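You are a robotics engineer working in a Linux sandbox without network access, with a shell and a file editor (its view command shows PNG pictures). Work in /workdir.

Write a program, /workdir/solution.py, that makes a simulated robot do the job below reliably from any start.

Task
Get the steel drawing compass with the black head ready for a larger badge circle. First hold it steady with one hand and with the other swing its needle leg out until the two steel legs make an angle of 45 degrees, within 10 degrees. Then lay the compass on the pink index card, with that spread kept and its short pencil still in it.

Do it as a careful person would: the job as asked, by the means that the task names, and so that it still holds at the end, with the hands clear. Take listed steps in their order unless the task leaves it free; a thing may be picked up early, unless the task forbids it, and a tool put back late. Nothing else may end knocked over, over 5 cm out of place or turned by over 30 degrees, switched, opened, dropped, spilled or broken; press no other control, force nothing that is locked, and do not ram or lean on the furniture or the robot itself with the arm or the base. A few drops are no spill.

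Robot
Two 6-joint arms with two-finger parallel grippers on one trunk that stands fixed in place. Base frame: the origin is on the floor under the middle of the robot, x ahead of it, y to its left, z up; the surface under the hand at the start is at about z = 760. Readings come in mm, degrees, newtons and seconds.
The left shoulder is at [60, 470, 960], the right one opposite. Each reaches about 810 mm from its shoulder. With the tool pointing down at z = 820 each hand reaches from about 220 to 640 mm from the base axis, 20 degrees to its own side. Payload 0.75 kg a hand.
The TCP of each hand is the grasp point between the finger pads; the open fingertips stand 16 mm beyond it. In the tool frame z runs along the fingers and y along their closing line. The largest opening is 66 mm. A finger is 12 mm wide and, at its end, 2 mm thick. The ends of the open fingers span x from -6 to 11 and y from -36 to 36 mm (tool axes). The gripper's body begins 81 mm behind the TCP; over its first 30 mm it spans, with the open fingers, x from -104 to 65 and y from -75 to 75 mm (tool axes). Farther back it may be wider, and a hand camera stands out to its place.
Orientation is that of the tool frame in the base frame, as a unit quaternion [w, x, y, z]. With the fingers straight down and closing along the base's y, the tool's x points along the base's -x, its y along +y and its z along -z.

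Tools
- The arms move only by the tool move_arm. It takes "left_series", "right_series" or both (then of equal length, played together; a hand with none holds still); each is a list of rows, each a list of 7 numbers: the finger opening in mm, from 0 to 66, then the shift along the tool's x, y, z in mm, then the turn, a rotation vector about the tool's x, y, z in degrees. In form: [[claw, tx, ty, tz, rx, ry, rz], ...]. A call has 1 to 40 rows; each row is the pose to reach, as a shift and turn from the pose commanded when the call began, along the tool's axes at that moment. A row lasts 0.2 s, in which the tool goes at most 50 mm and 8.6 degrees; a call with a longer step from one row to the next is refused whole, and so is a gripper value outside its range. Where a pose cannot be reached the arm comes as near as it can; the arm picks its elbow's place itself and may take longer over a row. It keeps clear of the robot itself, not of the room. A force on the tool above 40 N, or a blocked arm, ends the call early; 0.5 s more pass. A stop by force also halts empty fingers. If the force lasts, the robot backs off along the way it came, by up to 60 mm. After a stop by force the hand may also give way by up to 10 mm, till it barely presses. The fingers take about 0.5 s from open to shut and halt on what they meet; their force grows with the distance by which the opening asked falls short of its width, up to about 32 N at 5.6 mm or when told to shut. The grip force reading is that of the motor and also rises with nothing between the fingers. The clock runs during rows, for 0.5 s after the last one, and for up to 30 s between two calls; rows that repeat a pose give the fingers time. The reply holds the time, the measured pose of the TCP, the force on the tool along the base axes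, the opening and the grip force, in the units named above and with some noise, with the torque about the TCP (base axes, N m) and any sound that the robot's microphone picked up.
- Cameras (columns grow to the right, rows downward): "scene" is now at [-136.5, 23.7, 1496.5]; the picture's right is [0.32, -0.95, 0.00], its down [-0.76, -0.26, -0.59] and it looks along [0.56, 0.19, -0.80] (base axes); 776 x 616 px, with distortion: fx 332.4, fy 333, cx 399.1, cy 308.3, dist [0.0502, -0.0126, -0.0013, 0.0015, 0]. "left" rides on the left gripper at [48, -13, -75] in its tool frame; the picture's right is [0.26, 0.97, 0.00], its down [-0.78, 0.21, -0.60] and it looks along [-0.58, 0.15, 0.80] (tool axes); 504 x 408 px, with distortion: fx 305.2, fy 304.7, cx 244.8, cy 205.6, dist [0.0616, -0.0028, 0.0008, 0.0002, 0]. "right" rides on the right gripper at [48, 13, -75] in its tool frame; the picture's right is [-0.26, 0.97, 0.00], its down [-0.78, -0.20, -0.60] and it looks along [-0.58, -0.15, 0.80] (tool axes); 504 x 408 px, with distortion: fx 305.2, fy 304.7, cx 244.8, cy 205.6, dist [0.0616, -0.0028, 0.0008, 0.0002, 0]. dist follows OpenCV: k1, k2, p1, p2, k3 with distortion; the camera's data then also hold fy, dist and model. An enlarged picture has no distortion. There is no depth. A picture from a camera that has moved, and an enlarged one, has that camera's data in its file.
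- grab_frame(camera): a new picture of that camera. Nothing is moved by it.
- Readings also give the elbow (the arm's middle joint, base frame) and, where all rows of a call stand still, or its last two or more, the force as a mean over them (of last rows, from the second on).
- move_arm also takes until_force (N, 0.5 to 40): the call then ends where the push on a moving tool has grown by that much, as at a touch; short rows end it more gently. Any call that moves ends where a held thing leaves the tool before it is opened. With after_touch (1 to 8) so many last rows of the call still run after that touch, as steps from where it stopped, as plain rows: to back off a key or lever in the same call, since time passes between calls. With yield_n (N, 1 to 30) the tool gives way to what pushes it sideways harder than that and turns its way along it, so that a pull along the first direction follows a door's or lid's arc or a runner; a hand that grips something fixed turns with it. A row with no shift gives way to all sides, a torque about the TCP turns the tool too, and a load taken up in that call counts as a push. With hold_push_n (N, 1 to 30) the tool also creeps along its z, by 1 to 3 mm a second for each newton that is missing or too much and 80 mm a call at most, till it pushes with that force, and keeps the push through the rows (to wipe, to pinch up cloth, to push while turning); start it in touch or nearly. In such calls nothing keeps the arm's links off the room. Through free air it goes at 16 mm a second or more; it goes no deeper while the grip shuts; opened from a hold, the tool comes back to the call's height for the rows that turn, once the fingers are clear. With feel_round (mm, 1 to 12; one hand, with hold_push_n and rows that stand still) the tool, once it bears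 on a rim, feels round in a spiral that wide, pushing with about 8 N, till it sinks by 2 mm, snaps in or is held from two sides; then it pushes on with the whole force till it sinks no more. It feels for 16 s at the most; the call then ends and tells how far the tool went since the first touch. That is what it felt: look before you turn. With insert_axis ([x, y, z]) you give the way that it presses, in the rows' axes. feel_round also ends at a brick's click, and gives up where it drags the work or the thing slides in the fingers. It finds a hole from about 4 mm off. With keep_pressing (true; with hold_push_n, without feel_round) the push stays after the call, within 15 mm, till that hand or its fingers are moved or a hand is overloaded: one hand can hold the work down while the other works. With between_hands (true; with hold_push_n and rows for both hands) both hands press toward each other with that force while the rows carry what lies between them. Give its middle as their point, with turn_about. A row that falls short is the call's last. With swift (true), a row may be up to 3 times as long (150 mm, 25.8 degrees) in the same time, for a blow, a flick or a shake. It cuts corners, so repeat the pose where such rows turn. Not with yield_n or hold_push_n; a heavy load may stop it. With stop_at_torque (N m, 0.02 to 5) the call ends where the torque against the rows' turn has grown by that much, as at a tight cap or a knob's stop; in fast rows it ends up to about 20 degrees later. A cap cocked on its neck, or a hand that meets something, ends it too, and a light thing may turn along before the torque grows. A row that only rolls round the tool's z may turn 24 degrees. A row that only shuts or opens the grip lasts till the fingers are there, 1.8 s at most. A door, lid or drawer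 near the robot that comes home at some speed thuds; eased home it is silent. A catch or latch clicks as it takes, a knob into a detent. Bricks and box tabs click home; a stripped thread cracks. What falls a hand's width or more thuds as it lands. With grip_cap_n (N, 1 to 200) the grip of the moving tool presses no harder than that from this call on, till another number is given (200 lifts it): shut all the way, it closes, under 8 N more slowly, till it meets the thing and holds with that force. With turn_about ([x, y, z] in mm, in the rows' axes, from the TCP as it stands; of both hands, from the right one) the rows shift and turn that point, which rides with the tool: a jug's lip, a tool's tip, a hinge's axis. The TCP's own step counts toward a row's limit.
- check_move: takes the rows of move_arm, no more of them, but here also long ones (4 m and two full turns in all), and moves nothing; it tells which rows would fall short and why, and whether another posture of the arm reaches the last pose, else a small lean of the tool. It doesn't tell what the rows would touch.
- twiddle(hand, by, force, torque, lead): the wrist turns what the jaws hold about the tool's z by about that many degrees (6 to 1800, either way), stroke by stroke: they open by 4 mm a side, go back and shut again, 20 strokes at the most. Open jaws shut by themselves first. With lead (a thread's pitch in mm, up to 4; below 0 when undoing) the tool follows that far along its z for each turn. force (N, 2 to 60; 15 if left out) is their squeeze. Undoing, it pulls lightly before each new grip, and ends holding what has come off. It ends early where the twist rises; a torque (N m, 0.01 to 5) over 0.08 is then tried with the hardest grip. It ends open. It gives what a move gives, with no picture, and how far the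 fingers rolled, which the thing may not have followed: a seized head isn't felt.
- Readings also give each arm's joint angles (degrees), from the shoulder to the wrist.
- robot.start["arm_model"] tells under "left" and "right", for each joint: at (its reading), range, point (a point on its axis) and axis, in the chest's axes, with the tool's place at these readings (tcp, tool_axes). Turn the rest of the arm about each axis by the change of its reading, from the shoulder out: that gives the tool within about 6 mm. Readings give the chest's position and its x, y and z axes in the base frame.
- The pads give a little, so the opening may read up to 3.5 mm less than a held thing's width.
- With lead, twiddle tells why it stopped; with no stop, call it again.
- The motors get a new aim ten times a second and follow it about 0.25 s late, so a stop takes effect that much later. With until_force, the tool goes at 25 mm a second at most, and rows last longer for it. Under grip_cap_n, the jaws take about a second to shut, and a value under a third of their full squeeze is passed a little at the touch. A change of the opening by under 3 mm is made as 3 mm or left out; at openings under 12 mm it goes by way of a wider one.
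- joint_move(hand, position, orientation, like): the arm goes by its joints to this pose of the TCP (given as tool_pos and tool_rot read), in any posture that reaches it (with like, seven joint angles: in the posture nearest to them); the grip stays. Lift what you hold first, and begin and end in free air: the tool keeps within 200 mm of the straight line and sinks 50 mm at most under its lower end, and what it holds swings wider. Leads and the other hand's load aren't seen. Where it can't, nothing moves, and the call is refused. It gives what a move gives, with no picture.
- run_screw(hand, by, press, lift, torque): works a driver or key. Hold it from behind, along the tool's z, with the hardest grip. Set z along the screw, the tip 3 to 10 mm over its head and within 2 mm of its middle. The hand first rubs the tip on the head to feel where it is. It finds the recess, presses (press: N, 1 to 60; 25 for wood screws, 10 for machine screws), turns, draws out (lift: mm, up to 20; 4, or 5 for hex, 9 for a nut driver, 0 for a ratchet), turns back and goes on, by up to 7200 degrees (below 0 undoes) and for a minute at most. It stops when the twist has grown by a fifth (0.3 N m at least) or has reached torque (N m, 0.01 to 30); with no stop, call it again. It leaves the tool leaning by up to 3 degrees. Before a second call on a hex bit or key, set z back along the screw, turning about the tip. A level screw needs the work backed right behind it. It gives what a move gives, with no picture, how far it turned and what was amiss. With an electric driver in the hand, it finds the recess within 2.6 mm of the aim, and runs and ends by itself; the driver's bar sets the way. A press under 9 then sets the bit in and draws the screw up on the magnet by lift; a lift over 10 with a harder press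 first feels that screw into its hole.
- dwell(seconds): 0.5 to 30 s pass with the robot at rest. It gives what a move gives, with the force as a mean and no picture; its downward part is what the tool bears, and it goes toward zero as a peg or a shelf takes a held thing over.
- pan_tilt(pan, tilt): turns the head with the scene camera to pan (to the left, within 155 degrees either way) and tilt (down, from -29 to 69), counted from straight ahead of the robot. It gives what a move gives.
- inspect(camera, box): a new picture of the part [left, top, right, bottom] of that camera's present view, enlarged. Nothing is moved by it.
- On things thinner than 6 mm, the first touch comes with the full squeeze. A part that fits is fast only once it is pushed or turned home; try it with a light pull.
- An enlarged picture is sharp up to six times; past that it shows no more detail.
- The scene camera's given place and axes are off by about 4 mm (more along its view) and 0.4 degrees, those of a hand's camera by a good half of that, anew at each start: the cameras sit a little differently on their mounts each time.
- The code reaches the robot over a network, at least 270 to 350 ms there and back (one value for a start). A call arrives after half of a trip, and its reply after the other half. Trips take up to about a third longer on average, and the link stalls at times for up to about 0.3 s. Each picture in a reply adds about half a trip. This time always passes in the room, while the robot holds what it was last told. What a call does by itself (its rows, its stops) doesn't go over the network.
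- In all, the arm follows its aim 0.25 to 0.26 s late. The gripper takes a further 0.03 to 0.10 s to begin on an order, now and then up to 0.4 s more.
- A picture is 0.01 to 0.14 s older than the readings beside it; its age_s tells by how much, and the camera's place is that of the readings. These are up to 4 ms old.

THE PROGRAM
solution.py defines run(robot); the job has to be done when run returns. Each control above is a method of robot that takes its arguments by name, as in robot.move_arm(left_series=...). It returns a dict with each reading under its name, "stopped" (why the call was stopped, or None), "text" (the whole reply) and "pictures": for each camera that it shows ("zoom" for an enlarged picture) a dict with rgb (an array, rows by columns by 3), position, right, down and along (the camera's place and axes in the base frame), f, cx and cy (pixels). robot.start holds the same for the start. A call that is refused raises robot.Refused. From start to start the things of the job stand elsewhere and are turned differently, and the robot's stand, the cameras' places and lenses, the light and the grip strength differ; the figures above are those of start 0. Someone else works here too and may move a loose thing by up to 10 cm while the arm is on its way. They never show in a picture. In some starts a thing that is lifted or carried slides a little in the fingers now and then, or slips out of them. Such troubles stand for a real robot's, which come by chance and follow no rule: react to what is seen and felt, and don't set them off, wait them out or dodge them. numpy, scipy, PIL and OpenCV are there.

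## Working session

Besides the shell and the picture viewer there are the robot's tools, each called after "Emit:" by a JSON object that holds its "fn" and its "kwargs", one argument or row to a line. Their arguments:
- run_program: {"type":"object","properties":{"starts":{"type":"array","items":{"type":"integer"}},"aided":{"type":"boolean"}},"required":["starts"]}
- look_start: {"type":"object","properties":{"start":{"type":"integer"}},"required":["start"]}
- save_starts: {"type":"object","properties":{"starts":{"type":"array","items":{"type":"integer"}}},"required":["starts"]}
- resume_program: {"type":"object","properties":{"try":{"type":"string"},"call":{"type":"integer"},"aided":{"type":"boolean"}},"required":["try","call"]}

Start 0 reads:
clock: 0.0
left_tool_pos: [360.8, 211.2, 990.9]
left_tool_rot: [-0.003, 0.001, 1.0, 0.004]
left_force: [1.0, 0.4, -0.2]
left_wrist_torque: [0.03, 0.0, -0.03]
left_gripper_width: 66.1
left_finger_force: 0.1
left_joint angles: [40.7, 8.7, 0.0, 92.2, 0.0, 79.7, 40.6]
left_elbow: [139.1, 402.1, 1248.0]
right_tool_pos: [396.9, -131.3, 966.1]
right_tool_rot: [-0.004, 0.0, 1.0, -0.005]
right_force: [-0.7, -0.2, -0.4]
right_wrist_torque: [0.04, -0.04, 0.01]
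right_gripper_width: 66.1
right_finger_force: 0.1
right_joint angles: [45.2, 25.6, 0.0, 71.9, 0.0, 83.3, 45.1]
right_elbow: [189.0, -340.1, 1204.9]
chest position: [-0.1, 0.0, 959.9]
chest axes: [[1.0, -0.0002, 0.0], [0.0002, 1.0, 0.0], [0.0, 0.0, 1.0]]
head pan, tilt: [18.5, 53.5]
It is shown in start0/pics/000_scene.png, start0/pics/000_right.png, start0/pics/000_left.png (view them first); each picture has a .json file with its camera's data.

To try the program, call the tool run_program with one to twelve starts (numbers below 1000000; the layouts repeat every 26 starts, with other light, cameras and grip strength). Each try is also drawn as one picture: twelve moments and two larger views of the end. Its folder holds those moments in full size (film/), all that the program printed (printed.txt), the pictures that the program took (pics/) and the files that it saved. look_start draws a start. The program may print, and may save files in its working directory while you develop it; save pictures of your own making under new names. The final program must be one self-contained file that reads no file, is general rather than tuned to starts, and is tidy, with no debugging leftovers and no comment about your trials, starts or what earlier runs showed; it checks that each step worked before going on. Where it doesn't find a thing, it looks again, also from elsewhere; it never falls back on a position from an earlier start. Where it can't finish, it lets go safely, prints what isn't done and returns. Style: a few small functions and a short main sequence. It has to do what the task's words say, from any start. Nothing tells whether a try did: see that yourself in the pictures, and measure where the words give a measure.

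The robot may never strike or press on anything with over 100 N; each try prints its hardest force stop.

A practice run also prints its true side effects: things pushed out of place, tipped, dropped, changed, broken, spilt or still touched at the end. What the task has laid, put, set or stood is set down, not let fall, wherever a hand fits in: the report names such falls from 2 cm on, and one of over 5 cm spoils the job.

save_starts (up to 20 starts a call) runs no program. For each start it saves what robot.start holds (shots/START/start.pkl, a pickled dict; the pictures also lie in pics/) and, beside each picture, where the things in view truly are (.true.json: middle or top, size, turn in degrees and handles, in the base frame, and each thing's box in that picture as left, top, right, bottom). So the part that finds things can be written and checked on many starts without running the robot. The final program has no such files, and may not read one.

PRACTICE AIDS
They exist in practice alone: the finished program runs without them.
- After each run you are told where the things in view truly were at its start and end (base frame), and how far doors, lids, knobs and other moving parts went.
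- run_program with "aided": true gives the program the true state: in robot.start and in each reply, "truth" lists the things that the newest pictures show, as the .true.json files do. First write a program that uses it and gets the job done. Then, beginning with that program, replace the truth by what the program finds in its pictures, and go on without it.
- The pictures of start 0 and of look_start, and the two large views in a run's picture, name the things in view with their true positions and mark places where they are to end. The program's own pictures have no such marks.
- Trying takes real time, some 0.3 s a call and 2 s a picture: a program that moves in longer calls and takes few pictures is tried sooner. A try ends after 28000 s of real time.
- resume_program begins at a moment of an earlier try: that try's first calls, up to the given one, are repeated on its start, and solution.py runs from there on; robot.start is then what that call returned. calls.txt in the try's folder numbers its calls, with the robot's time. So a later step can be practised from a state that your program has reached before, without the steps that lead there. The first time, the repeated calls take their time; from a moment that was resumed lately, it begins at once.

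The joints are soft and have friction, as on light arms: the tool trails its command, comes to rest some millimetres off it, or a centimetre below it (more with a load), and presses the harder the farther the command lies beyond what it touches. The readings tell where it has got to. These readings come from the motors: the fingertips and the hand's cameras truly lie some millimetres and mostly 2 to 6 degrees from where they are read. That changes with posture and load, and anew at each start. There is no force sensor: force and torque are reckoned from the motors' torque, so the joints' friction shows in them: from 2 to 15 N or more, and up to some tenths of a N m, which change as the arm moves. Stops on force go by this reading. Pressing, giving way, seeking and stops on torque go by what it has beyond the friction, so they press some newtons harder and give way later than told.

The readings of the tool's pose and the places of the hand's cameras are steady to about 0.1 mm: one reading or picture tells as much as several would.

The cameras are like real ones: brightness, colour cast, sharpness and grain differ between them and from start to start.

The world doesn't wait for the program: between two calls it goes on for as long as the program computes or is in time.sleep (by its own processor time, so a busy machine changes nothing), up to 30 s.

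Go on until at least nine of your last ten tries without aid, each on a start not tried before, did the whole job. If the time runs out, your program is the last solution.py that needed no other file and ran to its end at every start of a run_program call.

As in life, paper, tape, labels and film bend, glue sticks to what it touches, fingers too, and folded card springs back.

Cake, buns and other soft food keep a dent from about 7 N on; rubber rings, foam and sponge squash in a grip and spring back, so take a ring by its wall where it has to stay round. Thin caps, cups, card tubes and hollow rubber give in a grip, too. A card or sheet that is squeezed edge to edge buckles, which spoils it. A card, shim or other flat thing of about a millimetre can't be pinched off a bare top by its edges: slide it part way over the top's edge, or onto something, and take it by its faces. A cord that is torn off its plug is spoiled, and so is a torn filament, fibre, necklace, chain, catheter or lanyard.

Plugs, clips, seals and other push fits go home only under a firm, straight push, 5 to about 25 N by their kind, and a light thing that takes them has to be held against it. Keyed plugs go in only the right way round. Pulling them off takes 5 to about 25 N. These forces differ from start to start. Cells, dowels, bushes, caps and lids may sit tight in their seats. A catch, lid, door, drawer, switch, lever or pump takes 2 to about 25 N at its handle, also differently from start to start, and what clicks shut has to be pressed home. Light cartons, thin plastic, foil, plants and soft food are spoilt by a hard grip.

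```bash
cd /workdir; ls -laR . | head -50; cat start0/pics/*.json; nproc; free -g; python3 -V
```

```text
.:
total 16
drwxr-xr-x  4 agent agent 4096 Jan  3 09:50 .
drwxr-xr-x 22 root  root  4096 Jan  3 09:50 ..
drwxr-xr-x  2 agent agent 4096 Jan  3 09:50 pics
drwxr-xr-x  3 agent agent 4096 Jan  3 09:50 start0

./pics:
total 8
drwxr-xr-x 2 agent agent 4096 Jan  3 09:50 .
drwxr-xr-x 4 agent agent 4096 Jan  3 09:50 ..

./start0:
total 12
drwxr-xr-x 3 agent agent 4096 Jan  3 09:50 .
drwxr-xr-x 4 agent agent 4096 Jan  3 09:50 ..
drwxr-xr-x 2 agent agent 4096 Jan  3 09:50 pics

./start0/pics:
total 1144
drwxr-xr-x 2 agent agent   4096 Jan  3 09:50 .
drwxr-xr-x 3 agent agent   4096 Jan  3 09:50 ..
-rw-r--r-- 1 agent agent    274 Jan  1  1970 000_left.json
-rw-r--r-- 1 agent agent 304358 Jan  1  1970 000_left.png
-rw-r--r-- 1 agent agent    274 Jan  1  1970 000_right.json
-rw-r--r-- 1 agent agent 269720 Jan  1  1970 000_right.png
-rw-r--r-- 1 agent agent    274 Jan  1  1970 000_scene.json
-rw-r--r-- 1 agent agent 573034 Jan  1  1970 000_scene.png
{"position": [314.4, 197.4, 1065.9], "right": [-0.2541, 0.9671, 0.0075], "down": [0.7799, 0.2004, 0.5929], "along": [0.5719, 0.1565, -0.8052], "f": 305.2, "cx": 244.8, "cy": 205.6, "fy": 304.7, "dist": [0.0616, -0.0028, 0.0008, 0.0002, 0], "model": "radial", "age_s": 0.028}{"position": [350.5, -117.5, 1043.3], "right": [0.2552, 0.9668, -0.0128], "down": [0.7811, -0.1983, 0.5921], "along": [0.57, -0.161, -0.8057], "f": 305.2, "cx": 244.8, "cy": 205.6, "fy": 304.7, "dist": [0.0616, -0.0028, 0.0008, 0.0002, 0], "model": "radial", "age_s": 0.033}{"position": [-136.5, 23.7, 1496.5], "right": [0.3173, -0.9483, 0.0], "down": [-0.7624, -0.2551, -0.5946], "along": [0.5639, 0.1887, -0.804], "f": 332.4, "cx": 399.1, "cy": 308.3, "fy": 333.0, "dist":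 [0.0502, -0.0126, -0.0013, 0.0015, 0], "model": "radial", "age_s": 0.026}2
               total        used        free      shared  buff/cache   available
Mem:               3           0           3           0           0           3
Swap:              0           0           0
Python 3.13.15
```

View /workdir/start0/pics/000_scene.png

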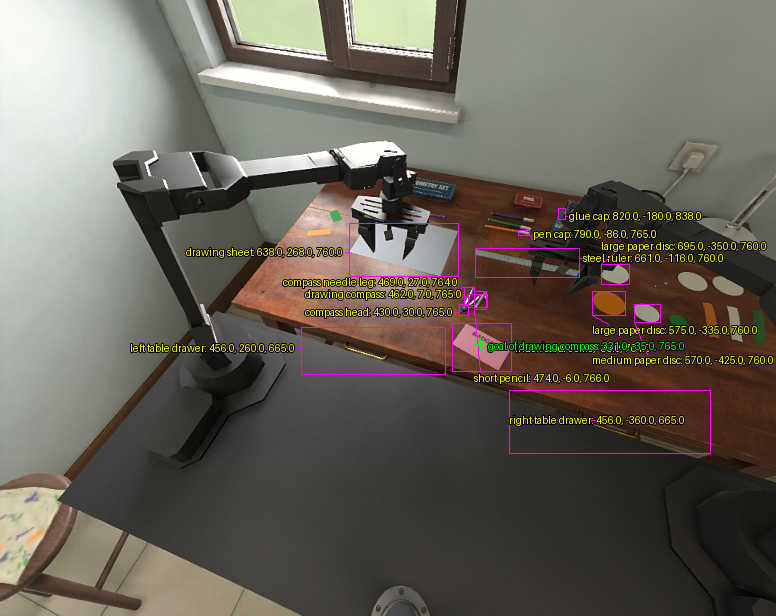

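View /workdir/start0/pics/000_right.png

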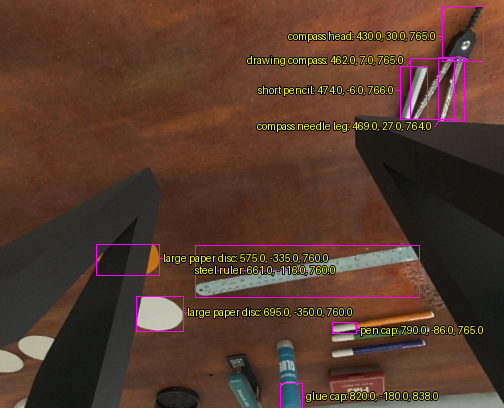

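View /workdir/start0/pics/000_left.png

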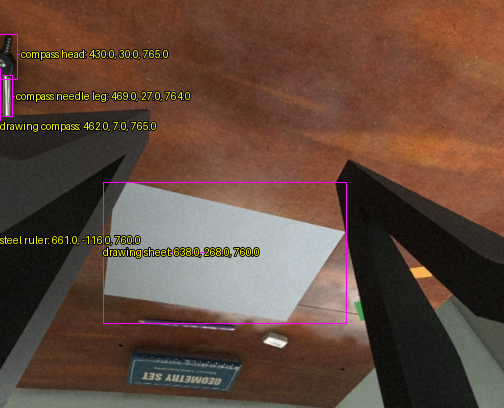

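Emit:
{"fn": "save_starts", "kwargs": {
  "starts": [0,1,2,3,4,5,6,7,8,9,10,11,12]
}}

```text
shots/0: start.pkl, pics/000_scene.true.json, pics/000_right.true.json, pics/000_left.true.json
shots/1: start.pkl, pics/000_scene.true.json, pics/000_right.true.json, pics/000_left.true.json
shots/2: start.pkl, pics/000_scene.true.json, pics/000_right.true.json, pics/000_left.true.json
shots/3: start.pkl, pics/000_scene.true.json, pics/000_right.true.json, pics/000_left.true.json
shots/4: start.pkl, pics/000_scene.true.json, pics/000_right.true.json, pics/000_left.true.json
shots/5: start.pkl, pics/000_scene.true.json, pics/000_right.true.json, pics/000_left.true.json
shots/6: start.pkl, pics/000_scene.true.json, pics/000_right.true.json, pics/000_left.true.json
shots/7: start.pkl, pics/000_scene.true.json, pics/000_right.true.json, pics/000_left.true.json
shots/8: start.pkl, pics/000_scene.true.json, pics/000_right.true.json, pics/000_left.true.json
shots/9: start.pkl, pics/000_scene.true.json, pics/000_right.true.json, pics/000_left.true.json
shots/10: start.pkl, pics/000_scene.true.json, pics/000_right.true.json, pics/000_left.true.json
shots/11: start.pkl, pics/000_scene.true.json, pics/000_right.true.json, pics/000_left.true.json
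shots/12: start.pkl, pics/000_scene.true.json, pics/000_right.true.json, pics/000_left.true.json
```

Emit:
{"fn": "look_start", "kwargs": {
  "start": 1
}}

```text
clock: 0.0
left_tool_pos: [379.5, 175.7, 986.7]
left_tool_rot: [-0.004, 0.001, 1.0, 0.004]
left_force: [-0.9, 0.4, -1.0]
left_wrist_torque: [0.04, 0.03, 0.04]
left_gripper_width: 65.9
left_finger_force: 0.0
left_joint angles: [42.6, 16.0, 0.0, 82.7, 0.0, 82.0, 42.5]
left_elbow: [163.0, 375.1, 1231.8]
right_tool_pos: [283.3, -59.1, 919.6]
right_tool_rot: [-0.003, 0.0, 1.0, -0.006]
right_force: [0.1, 0.4, -0.3]
right_wrist_torque: [-0.06, 0.02, -0.01]
right_gripper_width: 65.9
right_finger_force: 0.1
right_joint angles: [61.5, 25.6, 0.0, 81.0, 0.0, 74.3, 61.4]
right_elbow: [147.0, -309.1, 1204.9]
chest position: [0.2, 0.1, 960.0]
chest axes: [[1.0, -0.0002, 0.0], [0.0002, 1.0, 0.0], [0.0, 0.0, 1.0]]
head pan, tilt: [1.8, 52.8]
pictures: runs/002_start1/pics/000_scene.png, runs/002_start1/pics/000_right.png, runs/002_start1/pics/000_left.png
```

```bash
cd /workdir; cat shots/0/pics/000_scene.true.json; echo; python3 -c "
import pickle
d=pickle.load(open('shots/0/start.pkl','rb'))
for k,v in d.items():
    if k=='pictures':
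        for c,p in v.items(): print(c,{a:(b.shape if a=='rgb' else b) for a,b in p.items()})
    else: print(k,repr(v))
"; ls shots/0/pics; pip list 2>/dev/null
```

```text
{"time_s": 0.0, "things": [{"name": "drawing compass", "centre": [462.0, 7.0, 765.0], "size": [46.0, 66.0, 10.0], "yaw": -90.0, "tilt": 5, "foot_top_z": [757.0, 773.0], "box": [468, 294, 487, 307]}, {"name": "compass needle leg", "centre": [469.0, 27.0, 764.0], "handles": [[480.0, 25.0, 763.0]], "moves": "turns", "axis": [0.05, 0.07, 1.0], "pivot": [430.0, 30.0, 765.0], "now": 23.6, "shut_open": [6.0, 90.0], "box": [464, 287, 474, 305]}, {"name": "index card", "centre": [331.0, -35.0, 761.0], "size": [127.0, 76.0, 2.0], "yaw": -107.0, "tilt": 0, "foot_top_z": [760.0, 762.0], "box": [452, 323, 511, 371]}, {"name": "short pencil", "centre": [474.0, -6.0, 766.0], "size": [74.0, 8.0, 7.0], "yaw": -15.0, "tilt": 5, "foot_top_z": [761.0, 770.0], "box": [474, 291, 486, 309]}, {"name": "compass head", "centre": [430.0, 30.0, 765.0], "moves": "turns", "axis": [0.05, 0.07, 1.0], "pivot": [430.0, 30.0, 765.0], "now": 11.8, "shut_open": [0.0, 48.0], "box": [459, 304, 468, 315]}, {"name": "steel ruler", "centre": [661.0, -116.0, 760.0], "size": [318.0, 26.0, 1.0], "yaw": -90.0, "tilt": 0, "foot_top_z": [760.0, 761.0], "box": [475, 248, 579, 277]}, {"name": "large paper disc", "centre": [575.0, -335.0, 760.0], "corners": [[614.0, -345.0, 760.0], [595.0, -300.0, 760.0], [536.0, -325.0, 760.0], [565.0, -373.0, 760.0]], "top_z": 760.0, "own_corners": [[547.0, -307.0, 760.0], [547.0, -363.0, 760.0], [603.0, -363.0, 760.0], [604.0, -307.0, 760.0]], "lies_open": 1.0, "box": [592, 291, 625, 315]}, {"name": "left table drawer", "centre": [456.0, 260.0, 665.0], "handles": [[253.0, 260.0, 682.0]], "moves": "slides", "axis":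 [-1.0, 0.0, 0.0], "now": 0.0, "shut_open": [0.0, 300.0], "box": [301, 327, 445, 374]}, {"name": "drawing sheet", "centre": [638.0, 268.0, 760.0], "corners": [[747.0, 414.0, 760.0], [537.0, 419.0, 760.0], [529.0, 122.0, 760.0], [739.0, 117.0, 760.0]], "top_z": 760.0, "own_corners": [[537.0, 419.0, 760.0], [529.0, 122.0, 760.0], [739.0, 117.0, 760.0], [747.0, 414.0, 760.0]], "lies_open": 1.0, "box": [349, 223, 458, 276]}, {"name": "right table drawer", "centre": [456.0, -360.0, 665.0], "handles": [[253.0, -360.0, 682.0]], "moves": "slides", "axis": [-1.0, 0.0, 0.0], "now": 0.0, "shut_open": [0.0, 300.0], "box": [509, 390, 710, 453]}, {"name": "medium paper disc", "centre": [570.0, -425.0, 760.0], "corners": [[593.0, -444.0, 760.0], [583.0, -398.0, 760.0], [547.0, -406.0, 760.0], [550.0, -448.0, 760.0]], "top_z": 760.0, "own_corners": [[543.0, -412.0, 760.0], [557.0, -453.0, 760.0], [597.0, -438.0, 760.0], [583.0, -398.0, 760.0]], "lies_open": 1.0, "box": [634, 304, 660, 322]}, {"name": "large paper disc", "centre": [695.0, -350.0, 760.0], "corners": [[732.0, -333.0, 760.0], [678.0, -314.0, 760.0], [658.0, -367.0, 760.0], [712.0, -387.0, 760.0]], "top_z": 760.0, "own_corners": [[662.0, -327.0, 760.0], [672.0, -382.0, 760.0], [727.0, -373.0, 760.0], [718.0, -317.0, 760.0]], "lies_open": 1.0, "box": [601, 264, 629, 284]}, {"name": "pen cap", "centre": [790.0, -86.0, 765.0], "size": [12.0, 10.0, 32.0], "yaw": 2.0, "tilt": 90, "foot_top_z": [760.0, 770.0], "box": [518, 230, 529, 235]}, {"name": "glue cap", "centre": [820.0, -180.0, 838.0], "size": [25.0, 25.0, 26.0], "yaw": -90.0, "tilt": 0, "foot_top_z": [824.0, 851.0], "box": [558, 208, 565, 219]}]}
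stopped None
text 'clock: 0.0\nleft_tool_pos: [360.8, 211.2, 990.9]\nleft_tool_rot: [-0.003, 0.001, 1.0, 0.004]\nleft_force: [1.0, 0.4, -0.2]\nleft_wrist_torque: [0.03, 0.0, -0.03]\nleft_gripper_width: 66.1\nleft_finger_force: 0.1\nleft_joint angles: [40.7, 8.7, 0.0, 92.2, 0.0, 79.7, 40.6]\nleft_elbow: [139.1, 402.1, 1248.0]\nright_tool_pos: [396.9, -131.3, 966.1]\nright_tool_rot: [-0.004, 0.0, 1.0, -0.005]\nright_force: [-0.7, -0.2, -0.4]\nright_wrist_torque: [0.04, -0.04, 0.01]\nright_gripper_width: 66.1\nright_finger_force: 0.1\nright_joint angles: [45.2, 25.6, 0.0, 71.9, 0.0, 83.3, 45.1]\nright_elbow: [189.0, -340.1, 1204.9]\nchest position: [-0.1, 0.0, 959.9]\nchest axes: [[1.0, -0.0002, 0.0], [0.0002, 1.0, 0.0], [0.0, 0.0, 1.0]]\nhead pan, tilt: [18.5, 53.5]'
clock 0.0
left_tool_pos [360.8, 211.2, 990.9]
left_tool_rot [-0.003, 0.001, 1.0, 0.004]
left_force [1.0, 0.4, -0.2]
left_wrist_torque [0.03, 0.0, -0.03]
left_gripper_width 66.1
left_finger_force 0.1
left_joint angles [40.7, 8.7, 0.0, 92.2, 0.0, 79.7, 40.6]
left_elbow [139.1, 402.1, 1248.0]
right_tool_pos [396.9, -131.3, 966.1]
right_tool_rot [-0.004, 0.0, 1.0, -0.005]
right_force [-0.7, -0.2, -0.4]
right_wrist_torque [0.04, -0.04, 0.01]
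right_gripper_width 66.1
right_finger_force 0.1
right_joint angles [45.2, 25.6, 0.0, 71.9, 0.0, 83.3, 45.1]
right_elbow [189.0, -340.1, 1204.9]
chest position [-0.1, 0.0, 959.9]
chest axes [[1.0, -0.0002, 0.0], [0.0002, 1.0, 0.0], [0.0, 0.0, 1.0]]
head pan, tilt [18.5, 53.5]
scene {'position': array([-136.5,   23.7, 1496.5]), 'right': array([ 0.3173, -0.9483,  0.    ]), 'down': array([-0.7624, -0.2551, -0.5946]), 'along': array([ 0.5639,  0.1887, -0.804 ]), 'f': 332.4, 'cx': 399.1, 'cy': 308.3, 'fy': 333.0, 'dist': array([ 0.0502, -0.0126, -0.0013,  0.0015,  0.    ]), 'model': 'radial', 'age_s': 0.026, 'rgb': (616, 776, 3)}
right {'position': array([ 350.5, -117.5, 1043.3]), 'right': array([ 0.2552,  0.9668, -0.0128]), 'down': array([ 0.7811, -0.1983,  0.5921]), 'along': array([ 0.57  , -0.161 , -0.8057]), 'f': 305.2, 'cx': 244.8, 'cy': 205.6, 'fy': 304.7, 'dist': array([ 0.0616, -0.0028,  0.0008,  0.0002,  0.    ]), 'model': 'radial', 'age_s': 0.033, 'rgb': (408, 504, 3)}
left {'position': array([ 314.4,  197.4, 1065.9]), 'right': array([-0.2541,  0.9671,  0.0075]), 'down': array([0.7799, 0.2004, 0.5929]), 'along': array([ 0.5719,  0.1565, -0.8052]), 'f': 305.2, 'cx': 244.8, 'cy': 205.6, 'fy': 304.7, 'dist': array([ 0.0616, -0.0028,  0.0008,  0.0002,  0.    ]), 'model': 'radial', 'age_s': 0.028, 'rgb': (408, 504, 3)}
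arm_model {'left': {'at': [40.69, 8.71, 0.0, 92.21, 0.01, 79.66, 40.55], 'range': [[-175.0, 175.0], [-104.0, 70.0], [0.0, 0.0], [2.0, 178.0], [-175.0, 175.0], [-105.0, 126.0], [-175.0, 175.0]], 'point': [[60.0, 470.0, -48.0], [60.0, 470.0, 0.0], [60.0, 470.0, 0.0], [139.1, 402.0, 287.5], [288.0, 274.0, 249.6], [362.4, 210.0, 230.7], [361.6, 210.6, 125.9]], 'axis': [[0.0, 0.0, -1.0], [0.652, 0.7582, 0.0], [0.0, 0.0, 0.0], [0.652, 0.7582, 0.0], [-0.7445, 0.6402, 0.1895], [0.652, 0.7583, -0.0002], [0.0079, -0.0065, 0.9999]], 'slides': [False, False, False, False, False, False, False], 'tcp': [360.9, 211.2, 31.0], 'tool_axes': [[-1.0, 0.0016, 0.0071], [0.0016, 1.0, 0.0065], [-0.0071, 0.0065, -1.0]]}, 'right': {'at': [45.17, 25.56, 0.0, 71.93, -0.02, 83.34, 45.07], 'range': [[-175.0, 175.0], [-104.0, 70.0], [0.0, 0.0], [2.0, 178.0], [-175.0, 175.0], [-105.0, 126.0], [-175.0, 175.0]], 'point': [[60.0, -470.0, -48.1], [60.0, -470.0, 0.0], [60.0, -470.0, 0.0], [189.1, -340.1, 245.0], [328.9, -199.5, 218.9], [398.8, -129.2, 205.9], [397.8, -130.3, 101.2]], 'axis': [[0.0, 0.0, 1.0], [-0.7092, 0.705, 0.0], [0.0, 0.0, 0.0], [-0.7092, 0.705, 0.0], [0.699, 0.7032, -0.1302], [-0.7093, 0.7049, -0.0004], [-0.0099, -0.0105, -0.9999]], 'slides': [False, False, False, False, False, False, False], 'tcp': [396.9, -131.2, 6.2], 'tool_axes': [[-1.0, -0.001, 0.0091], [-0.0011, 0.9999, -0.0105], [-0.0091, -0.0105, -0.9999]]}}
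000_left.json
000_left.png
000_left.true.json
000_right.json
000_right.png
000_right.true.json
000_scene.json
000_scene.png
000_scene.true.json
```

View /workdir/runs/002_start1/pics/000_scene.png

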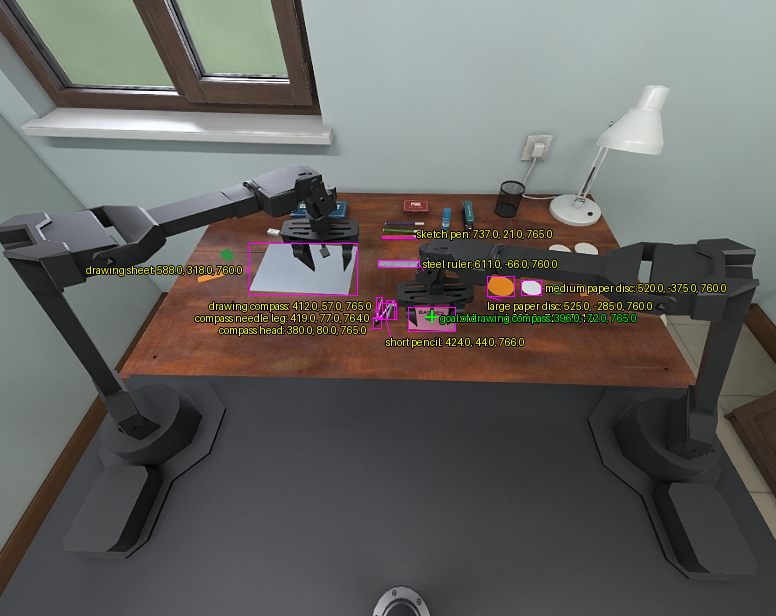

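Emit:
{"fn": "save_starts", "kwargs": {
  "starts": [13,14,15,16,17,18,19,20,21,22,23,24,25]
}}

```text
shots/13: start.pkl, pics/000_scene.true.json, pics/000_right.true.json, pics/000_left.true.json
shots/14: start.pkl, pics/000_scene.true.json, pics/000_right.true.json, pics/000_left.true.json
shots/15: start.pkl, pics/000_scene.true.json, pics/000_right.true.json, pics/000_left.true.json
shots/16: start.pkl, pics/000_scene.true.json, pics/000_right.true.json, pics/000_left.true.json
shots/17: start.pkl, pics/000_scene.true.json, pics/000_right.true.json, pics/000_left.true.json
shots/18: start.pkl, pics/000_scene.true.json, pics/000_right.true.json, pics/000_left.true.json
shots/19: start.pkl, pics/000_scene.true.json, pics/000_right.true.json, pics/000_left.true.json
shots/20: start.pkl, pics/000_scene.true.json, pics/000_right.true.json, pics/000_left.true.json
shots/21: start.pkl, pics/000_scene.true.json, pics/000_right.true.json, pics/000_left.true.json
shots/22: start.pkl, pics/000_scene.true.json, pics/000_right.true.json, pics/000_left.true.json
shots/23: start.pkl, pics/000_scene.true.json, pics/000_right.true.json, pics/000_left.true.json
shots/24: start.pkl, pics/000_scene.true.json, pics/000_right.true.json, pics/000_left.true.json
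shots/25: start.pkl, pics/000_scene.true.json, pics/000_right.true.json, pics/000_left.true.json
```

```bash
cd /workdir; cat > tab.py <<'E'
import json,pickle,numpy as np
for s in range(26):
    T={}
    for c in ['scene','left','right']:
        for t in json.load(open(f'shots/{s}/pics/000_{c}.true.json'))['things']: T.setdefault(t['name'],t)
    d=pickle.load(open(f'shots/{s}/start.pkl','rb'))
    n=T.get('compass needle leg');c=T.get('drawing compass');k=T.get('index card');p=T.get('short pencil');h=T.get('compass head')
    print(s,'comp',c and (c['centre'],c['size'],c['yaw'],c['tilt']),'| leg',n and (n['pivot'],n['handles'],n['axis'],n['now']),'| card',k and (k['centre'],k['yaw']),'| pen',p and (p['centre'],p['yaw']), d['head pan, tilt'])
    if s<3: print(sorted(T))
E
python3 tab.py
python3 - <<'E'
import pickle,numpy as np
from PIL import Image
ims=[]
for s in range(26):
    d=pickle.load(open(f'/workdir/shots/{s}/start.pkl','rb'))
    ims.append(d['pictures']['scene']['rgb'])
for k in range(0,26,9):
    W=Image.new('RGB',(3*620,3*420))
    for i,im in enumerate(ims[k:k+9]):
        W.paste(Image.fromarray(im[100:520,78:698]),((i%3)*620,(i//3)*420))
    W.save(f'/workdir/pics/all{k}.png')
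E
```

```text
0 comp ([462.0, 7.0, 765.0], [46.0, 66.0, 10.0], -90.0, 5) | leg ([430.0, 30.0, 765.0], [[480.0, 25.0, 763.0]], [0.05, 0.07, 1.0], 23.6) | card ([331.0, -35.0, 761.0], -107.0) | pen ([474.0, -6.0, 766.0], -15.0) [18.5, 53.5]
['compass head', 'compass needle leg', 'drawing compass', 'drawing sheet', 'glue cap', 'index card', 'large paper disc', 'left table drawer', 'medium paper disc', 'pen cap', 'right table drawer', 'short pencil', 'steel ruler']
1 comp ([412.0, 57.0, 765.0], [46.0, 66.0, 10.0], -90.0, 5) | leg ([380.0, 80.0, 765.0], [[430.0, 75.0, 763.0]], [0.05, 0.07, 1.0], 23.6) | card ([396.0, -72.0, 761.0], -91.0) | pen ([424.0, 44.0, 766.0], -15.0) [1.8, 52.8]
['compass clamp nut', 'compass head', 'compass needle leg', 'drawing compass', 'drawing sheet', 'index card', 'large paper disc', 'long pencil', 'medium paper disc', 'short pencil', 'sketch pen', 'steel ruler']
2 comp ([412.0, 57.0, 765.0], [46.0, 66.0, 10.0], -90.0, 5) | leg ([380.0, 80.0, 765.0], [[430.0, 75.0, 763.0]], [0.05, 0.07, 1.0], 23.6) | card ([417.0, -80.0, 761.0], 149.0) | pen ([424.0, 44.0, 766.0], -15.0) [-2.4, 57.9]
['compass clamp nut', 'compass head', 'compass needle leg', 'drawing compass', 'drawing sheet', 'index card', 'large paper disc', 'medium paper disc', 'short pencil', 'small paper disc', 'steel ruler']
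3 comp ([412.0, 57.0, 765.0], [46.0, 66.0, 10.0], -90.0, 5) | leg ([380.0, 80.0, 765.0], [[430.0, 75.0, 763.0]], [0.05, 0.07, 1.0], 23.6) | card ([364.0, -165.0, 761.0], 145.0) | pen ([424.0, 44.0, 766.0], -15.0) [-7.3, 57.0]
4 comp ([412.0, 7.0, 765.0], [46.0, 66.0, 10.0], -90.0, 5) | leg ([380.0, 30.0, 765.0], [[430.0, 25.0, 763.0]], [0.05, 0.07, 1.0], 23.6) | card ([419.0, -183.0, 761.0], -121.0) | pen ([424.0, -6.0, 766.0], -15.0) [-19.7, 45.0]
5 comp ([412.0, 107.0, 765.0], [46.0, 66.0, 10.0], -90.0, 5) | leg ([380.0, 130.0, 765.0], [[430.0, 125.0, 763.0]], [0.05, 0.07, 1.0], 23.6) | card ([396.0, -142.0, 761.0], 74.0) | pen ([424.0, 94.0, 766.0], -15.0) [0.8, 59.9]
6 comp ([534.0, 685.0, 765.0], [46.0, 66.0, 10.0], -45.0, 5) | leg ([495.0, 679.0, 765.0], [[534.0, 711.0, 763.0]], [-0.01, 0.09, 1.0], 23.6) | card ([679.0, 430.0, 761.0], -136.0) | pen ([552.0, 685.0, 766.0], 30.0) [23.3, 38.1]
7 comp ([412.0, 157.0, 765.0], [46.0, 66.0, 10.0], -90.0, 5) | leg ([380.0, 180.0, 765.0], [[430.0, 175.0, 763.0]], [0.05, 0.07, 1.0], 23.6) | card ([277.0, -89.0, 761.0], 177.0) | pen ([424.0, 144.0, 766.0], -15.0) [5.7, 52.5]
8 comp ([462.0, 57.0, 765.0], [46.0, 66.0, 10.0], -90.0, 5) | leg ([430.0, 80.0, 765.0], [[480.0, 75.0, 763.0]], [0.05, 0.07, 1.0], 23.6) | card ([316.0, 15.0, 761.0], -44.0) | pen ([474.0, 44.0, 766.0], -15.0) [12.1, 53.3]
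9 comp ([462.0, 57.0, 765.0], [46.0, 66.0, 10.0], -90.0, 5) | leg ([430.0, 80.0, 765.0], [[480.0, 75.0, 763.0]], [0.05, 0.07, 1.0], 23.6) | card ([389.0, -128.0, 761.0], 145.0) | pen ([474.0, 44.0, 766.0], -15.0) [-1.2, 55.1]
10 comp ([412.0, 57.0, 765.0], [46.0, 66.0, 10.0], -90.0, 5) | leg ([380.0, 80.0, 765.0], [[430.0, 75.0, 763.0]], [0.05, 0.07, 1.0], 23.6) | card ([421.0, -122.0, 761.0], -86.0) | pen ([424.0, 44.0, 766.0], -15.0) [-7.4, 43.9]
11 comp ([412.0, 107.0, 765.0], [46.0, 66.0, 10.0], -90.0, 5) | leg ([380.0, 130.0, 765.0], [[430.0, 125.0, 763.0]], [0.05, 0.07, 1.0], 23.6) | card ([281.0, -61.0, 761.0], -6.0) | pen ([424.0, 94.0, 766.0], -15.0) [-4.4, 50.5]
12 comp ([412.0, 57.0, 765.0], [46.0, 66.0, 10.0], -90.0, 5) | leg ([380.0, 80.0, 765.0], [[430.0, 75.0, 763.0]], [0.05, 0.07, 1.0], 23.6) | card ([333.0, -170.0, 761.0], -45.0) | pen ([424.0, 44.0, 766.0], -15.0) [-9.3, 64.9]
13 comp ([462.0, 7.0, 765.0], [46.0, 66.0, 10.0], -90.0, 5) | leg ([430.0, 30.0, 765.0], [[480.0, 25.0, 763.0]], [0.05, 0.07, 1.0], 23.6) | card ([331.0, -195.0, 761.0], 4.0) | pen ([474.0, -6.0, 766.0], -15.0) [-21.7, 52.6]
14 comp ([412.0, 57.0, 765.0], [46.0, 66.0, 10.0], -90.0, 5) | leg ([380.0, 80.0, 765.0], [[430.0, 75.0, 763.0]], [0.05, 0.07, 1.0], 23.6) | card ([454.0, -85.0, 761.0], -105.0) | pen ([424.0, 44.0, 766.0], -15.0) [-12.3, 57.7]
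15 comp ([412.0, 107.0, 765.0], [46.0, 66.0, 10.0], -90.0, 5) | leg ([380.0, 130.0, 765.0], [[430.0, 125.0, 763.0]], [0.05, 0.07, 1.0], 23.6) | card ([387.0, -55.0, 761.0], -157.0) | pen ([424.0, 94.0, 766.0], -15.0) [-13.6, 62.1]
16 comp ([412.0, 157.0, 765.0], [46.0, 66.0, 10.0], -90.0, 5) | leg ([380.0, 180.0, 765.0], [[430.0, 175.0, 763.0]], [0.05, 0.07, 1.0], 23.6) | card ([346.0, -134.0, 761.0], 150.0) | pen ([424.0, 144.0, 766.0], -15.0) [-10.2, 61.4]
17 comp ([412.0, 157.0, 765.0], [46.0, 66.0, 10.0], -90.0, 5) | leg ([380.0, 180.0, 765.0], [[430.0, 175.0, 763.0]], [0.05, 0.07, 1.0], 23.6) | card ([261.0, -37.0, 761.0], 129.0) | pen ([424.0, 144.0, 766.0], -15.0) [15.0, 66.2]
18 comp ([462.0, 107.0, 765.0], [46.0, 66.0, 10.0], -90.0, 5) | leg ([430.0, 130.0, 765.0], [[480.0, 125.0, 763.0]], [0.05, 0.07, 1.0], 23.6) | card ([330.0, -102.0, 761.0], -12.0) | pen ([474.0, 94.0, 766.0], -15.0) [4.5, 54.0]
19 comp ([412.0, 57.0, 765.0], [46.0, 66.0, 10.0], -90.0, 5) | leg ([380.0, 80.0, 765.0], [[430.0, 75.0, 763.0]], [0.05, 0.07, 1.0], 23.6) | card ([334.0, -149.0, 761.0], -39.0) | pen ([424.0, 44.0, 766.0], -15.0) [-11.0, 48.9]
20 comp ([462.0, 57.0, 765.0], [46.0, 66.0, 10.0], -90.0, 5) | leg ([430.0, 80.0, 765.0], [[480.0, 75.0, 763.0]], [0.05, 0.07, 1.0], 23.6) | card ([373.0, -115.0, 761.0], -138.0) | pen ([474.0, 44.0, 766.0], -15.0) [-1.5, 45.3]
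21 comp ([462.0, 7.0, 765.0], [46.0, 66.0, 10.0], -90.0, 5) | leg ([430.0, 30.0, 765.0], [[480.0, 25.0, 763.0]], [0.05, 0.07, 1.0], 23.6) | card ([331.0, -25.0, 761.0], 17.0) | pen ([474.0, -6.0, 766.0], -15.0) [1.1, 53.5]
22 comp ([412.0, 57.0, 765.0], [46.0, 66.0, 10.0], -90.0, 5) | leg ([380.0, 80.0, 765.0], [[430.0, 75.0, 763.0]], [0.05, 0.07, 1.0], 23.6) | card ([327.0, -71.0, 761.0], 134.0) | pen ([424.0, 44.0, 766.0], -15.0) [-2.3, 68.8]
23 comp ([412.0, 107.0, 765.0], [46.0, 66.0, 10.0], -90.0, 5) | leg ([380.0, 130.0, 765.0], [[430.0, 125.0, 763.0]], [0.05, 0.07, 1.0], 23.6) | card ([310.0, -64.0, 761.0], -70.0) | pen ([424.0, 94.0, 766.0], -15.0) [22.5, 68.0]
24 comp ([462.0, 7.0, 765.0], [46.0, 66.0, 10.0], -90.0, 5) | leg ([430.0, 30.0, 765.0], [[480.0, 25.0, 763.0]], [0.05, 0.07, 1.0], 23.6) | card ([333.0, -48.0, 761.0], -108.0) | pen ([474.0, -6.0, 766.0], -15.0) [-10.2, 66.3]
25 comp ([412.0, 57.0, 765.0], [46.0, 66.0, 10.0], -90.0, 5) | leg ([380.0, 80.0, 765.0], [[430.0, 75.0, 763.0]], [0.05, 0.07, 1.0], 23.6) | card ([366.0, -125.0, 761.0], 71.0) | pen ([424.0, 44.0, 766.0], -15.0) [11.3, 68.8]
```

View /workdir/pics/all0.png

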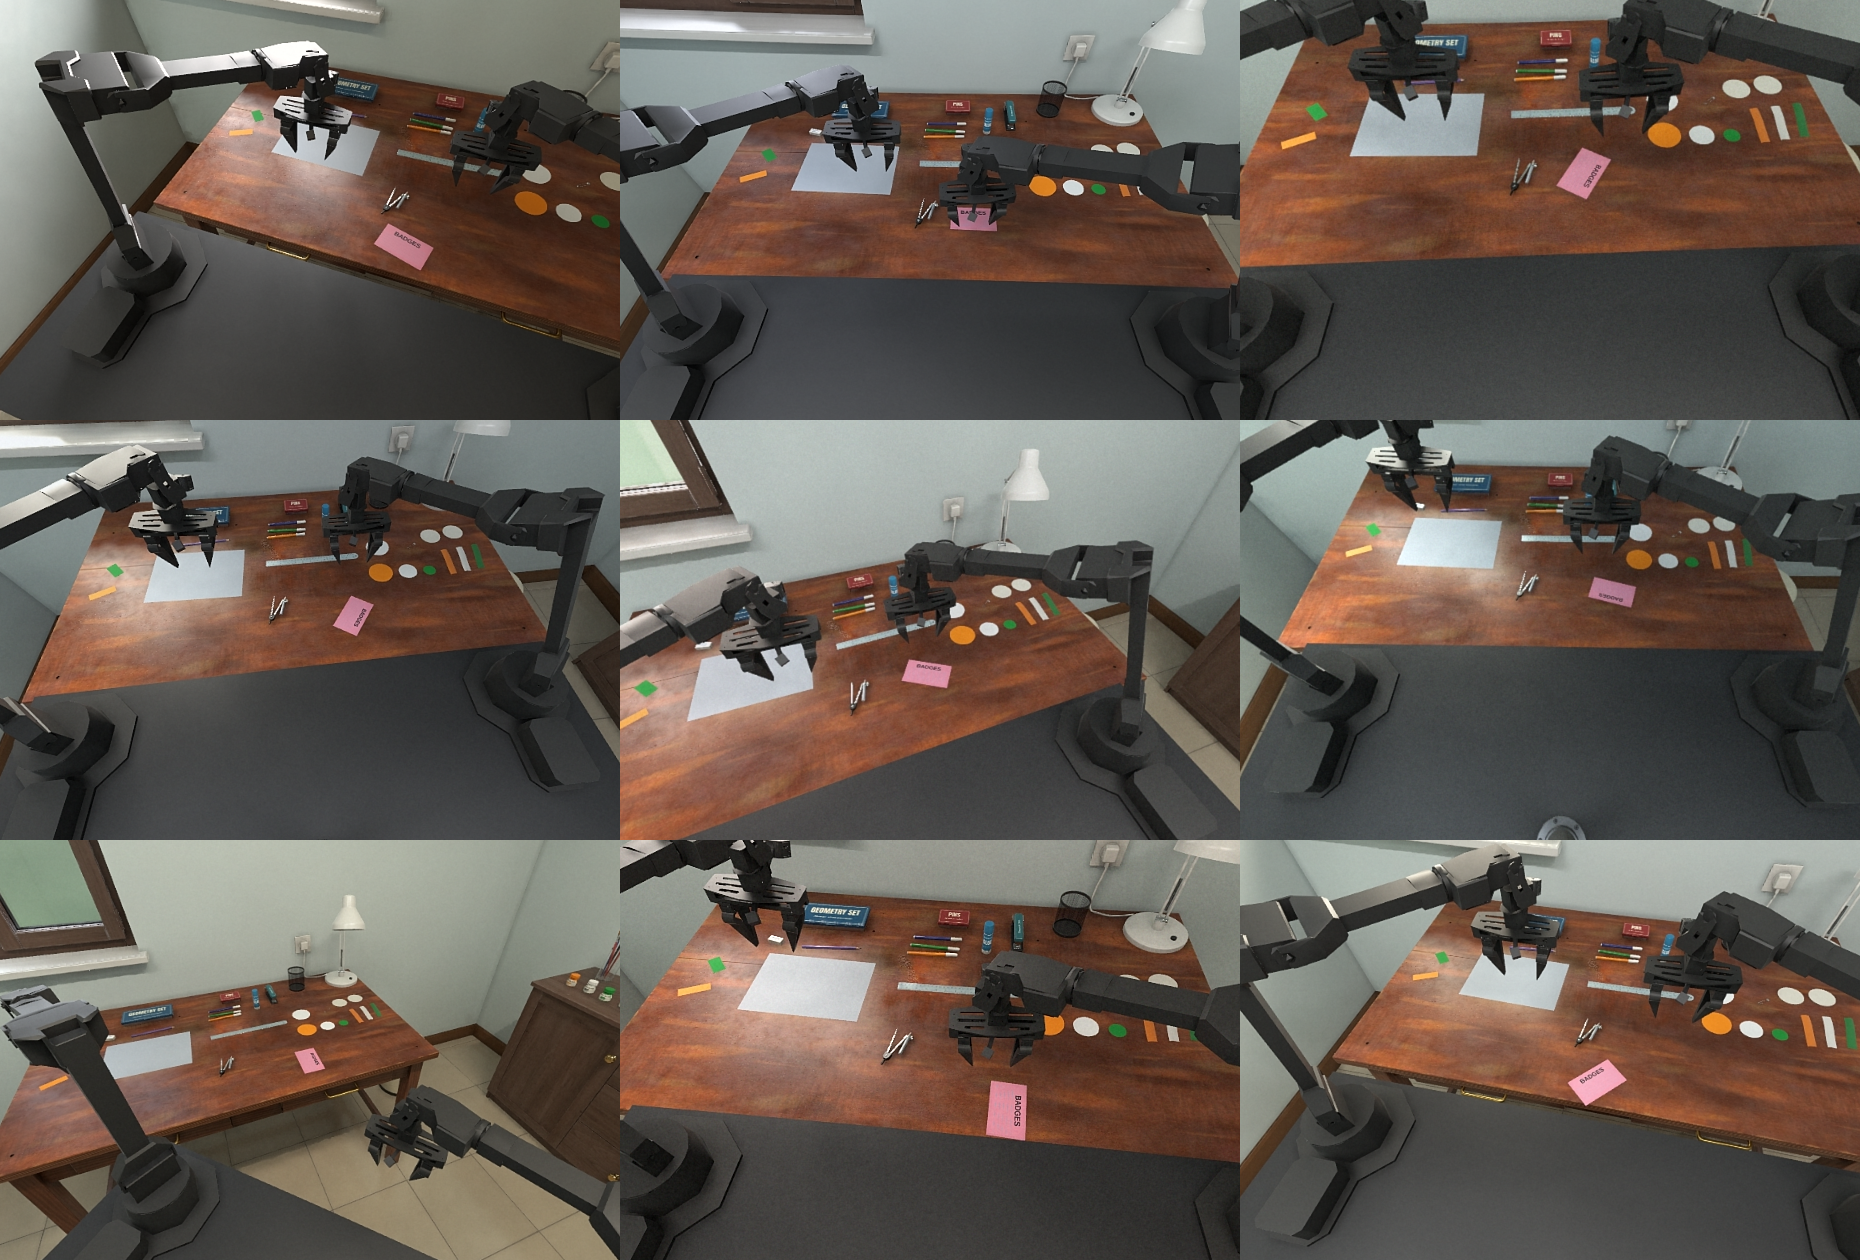

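Emit:
{"fn": "look_start", "kwargs": {
  "start": 6
}}

```text
clock: 0.0
left_tool_pos: [173.8, 810.4, 989.7]
left_tool_rot: [-0.002, -0.001, 1.0, -0.004]
left_force: [-0.3, 1.1, 0.6]
left_wrist_torque: [-0.03, 0.03, 0.0]
left_gripper_width: 66.0
left_finger_force: 0.2
left_joint angles: [-71.5, 1.8, 0.0, 101.4, -0.1, 77.4, -71.4]
left_elbow: [81.8, 535.1, 1258.0]
right_tool_pos: [287.7, 27.5, 918.0]
right_tool_rot: [-0.003, 0.0, 1.0, -0.009]
right_force: [-0.3, -1.8, -1.3]
right_wrist_torque: [0.1, -0.05, 0.02]
right_gripper_width: 66.0
right_finger_force: 0.0
right_joint angles: [65.4, 44.1, 0.0, 49.1, 0.0, 87.9, 65.3]
right_elbow: [165.1, -241.1, 1134.1]
chest position: [0.2, 0.0, 959.8]
chest axes: [[1.0, 0.0, 0.0], [0.0, 1.0, 0.0], [0.0, 0.0, 1.0]]
head pan, tilt: [23.3, 38.1]
pictures: runs/004_start6/pics/000_scene.png, runs/004_start6/pics/000_right.png, runs/004_start6/pics/000_left.png
```

View /workdir/runs/004_start6/pics/000_scene.png

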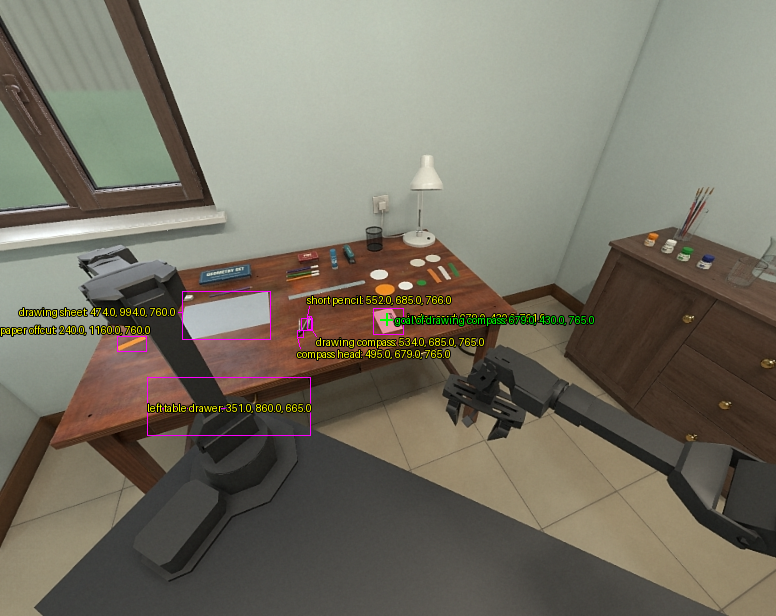

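```bash
cd /workdir; python3 - <<'E'
import pickle,json,numpy as np
from PIL import Image
out=[]
for s in range(26):
    d=pickle.load(open(f'shots/{s}/start.pkl','rb'))
    for c in ['left','right']:
        for t in json.load(open(f'shots/{s}/pics/000_{c}.true.json'))['things']:
            if t['name']=='drawing compass':
                b=t['box']; out.append((b[2]-b[0],s,c,b))
    print(s,d['left_tool_pos'],d['right_tool_pos'],d['pictures']['scene']['f'],d['pictures']['left']['f'],d['pictures']['right']['f'],d['pictures']['left']['rgb'].shape,d['pictures']['scene']['rgb'].shape,d['pictures']['scene']['position'])
out.sort(reverse=True);print(out)
for t in json.load(open('shots/1/pics/000_scene.true.json'))['things']+json.load(open('shots/1/pics/000_right.true.json'))['things']:
    if 'nut' in t['name']: print(t)
E
```

```text
0 [360.8, 211.2, 990.9] [396.9, -131.3, 966.1] 332.4 305.2 305.2 (408, 504, 3) (616, 776, 3) [-136.5   23.7 1496.5]
1 [379.5, 175.7, 986.7] [283.3, -59.1, 919.6] 322.9 305.2 305.2 (408, 504, 3) (616, 776, 3) [-131.9    2.4 1497.5]
2 [363.6, 206.9, 1016.5] [330.2, -128.4, 1000.5] 393.0 305.2 305.2 (408, 504, 3) (616, 776, 3) [-137.4   -2.9 1491.1]
3 [360.5, 212.6, 1033.8] [393.1, -141.9, 970.0] 295.5 305.2 305.2 (408, 504, 3) (616, 776, 3) [-136.9   -8.9 1492.2]
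4 [336.4, 111.6, 1013.5] [384.0, -166.8, 966.6] 328.5 305.2 305.2 (408, 504, 3) (616, 776, 3) [-129.6  -27.7 1508.2]
5 [409.1, 293.1, 1047.1] [346.4, -69.6, 990.9] 301.6 305.2 305.2 (408, 504, 3) (616, 776, 3) [-1.3970e+02  9.0000e-01  1.4886e+03]Traceback (most recent call last):
  File "<stdin>", line 9, in <module>
KeyError: 'box'
```

```bash
cd /workdir; cat > solution.py <<'E'
import numpy as np, cv2, time
from scipy.spatial.transform import Rotation as Rot

def pose(r,h):
    w,x,y,z=r[h+'_tool_rot']
    return np.array(r[h+'_tool_pos'],float),Rot.from_quat([x,y,z,w]).as_matrix()
def frame(heading,lean):
    return Rot.from_euler('z',heading,degrees=True).as_matrix()@Rot.from_euler('y',-lean,degrees=True).as_matrix()@np.diag([-1.,1,-1])
def go(robot,r,h,p,R,claw,**k):
    p0,R0=pose(r,h)
    d=R0.T@(p-p0); w=Rot.from_matrix(R0.T@R).as_rotvec(degrees=True)
    n=int(max(np.linalg.norm(d)/25,np.linalg.norm(w)/6,1))+1
    rows=[[claw,*(d*i/n),*(w*i/n)] for i in range(1,n+1)]
    rows+=[rows[-1]]
    r=robot.move_arm(**{h+'_series':[[float(v) for v in q] for q in rows]},**k)
    print(r['text']); print({k:(list(v) if k=='pictures' else v) for k,v in r.items() if k not in('text','truth')})
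    print('aim',p,'got',pose(r,h)[0])
    return r
def run(robot):
    print([a for a in dir(robot) if not a.startswith('_')])
    r=robot.start
    piv=np.array([380.,80,765])
    r=go(robot,r,'right',np.array([300.,-250,950]),frame(30,0),66)
    r=go(robot,r,'left',piv+[-20,10,90],frame(-29,20),66)
    for c in ['left']:
        q=robot.grab_frame(camera=c); print(q['text']); print(q.keys())
    r=go(robot,r,'left',piv+[20,-10,45],frame(-29,0),66)
    q=robot.grab_frame(camera='left')
    q=robot.inspect(camera='left',box=[150,20,400,230]); print(q['text'], {k:(v.shape if k=='rgb' else v) for k,v in q['pictures']['zoom'].items()})
    r=go(robot,r,'left',piv+[50,-25,45],frame(-29,-15),66)
    q=robot.grab_frame(camera='left')
    r=go(robot,r,'left',piv+[50,-25,45],frame(-110,20),66)
    q=robot.grab_frame(camera='left')
    r=go(robot,r,'left',piv+[10,-5,40],frame(-29,45),30)
    q=robot.grab_frame(camera='left')
    r=go(robot,r,'left',piv+[-50,100,150],frame(-29,20),0)
    q=robot.grab_frame(camera='left')
    q=robot.inspect(camera='scene',box=[330,270,460,370]); print(q['text'], {k:(v.shape if k=='rgb' else v) for k,v in q['pictures']['zoom'].items()})
E
```

```text
(no output)
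```

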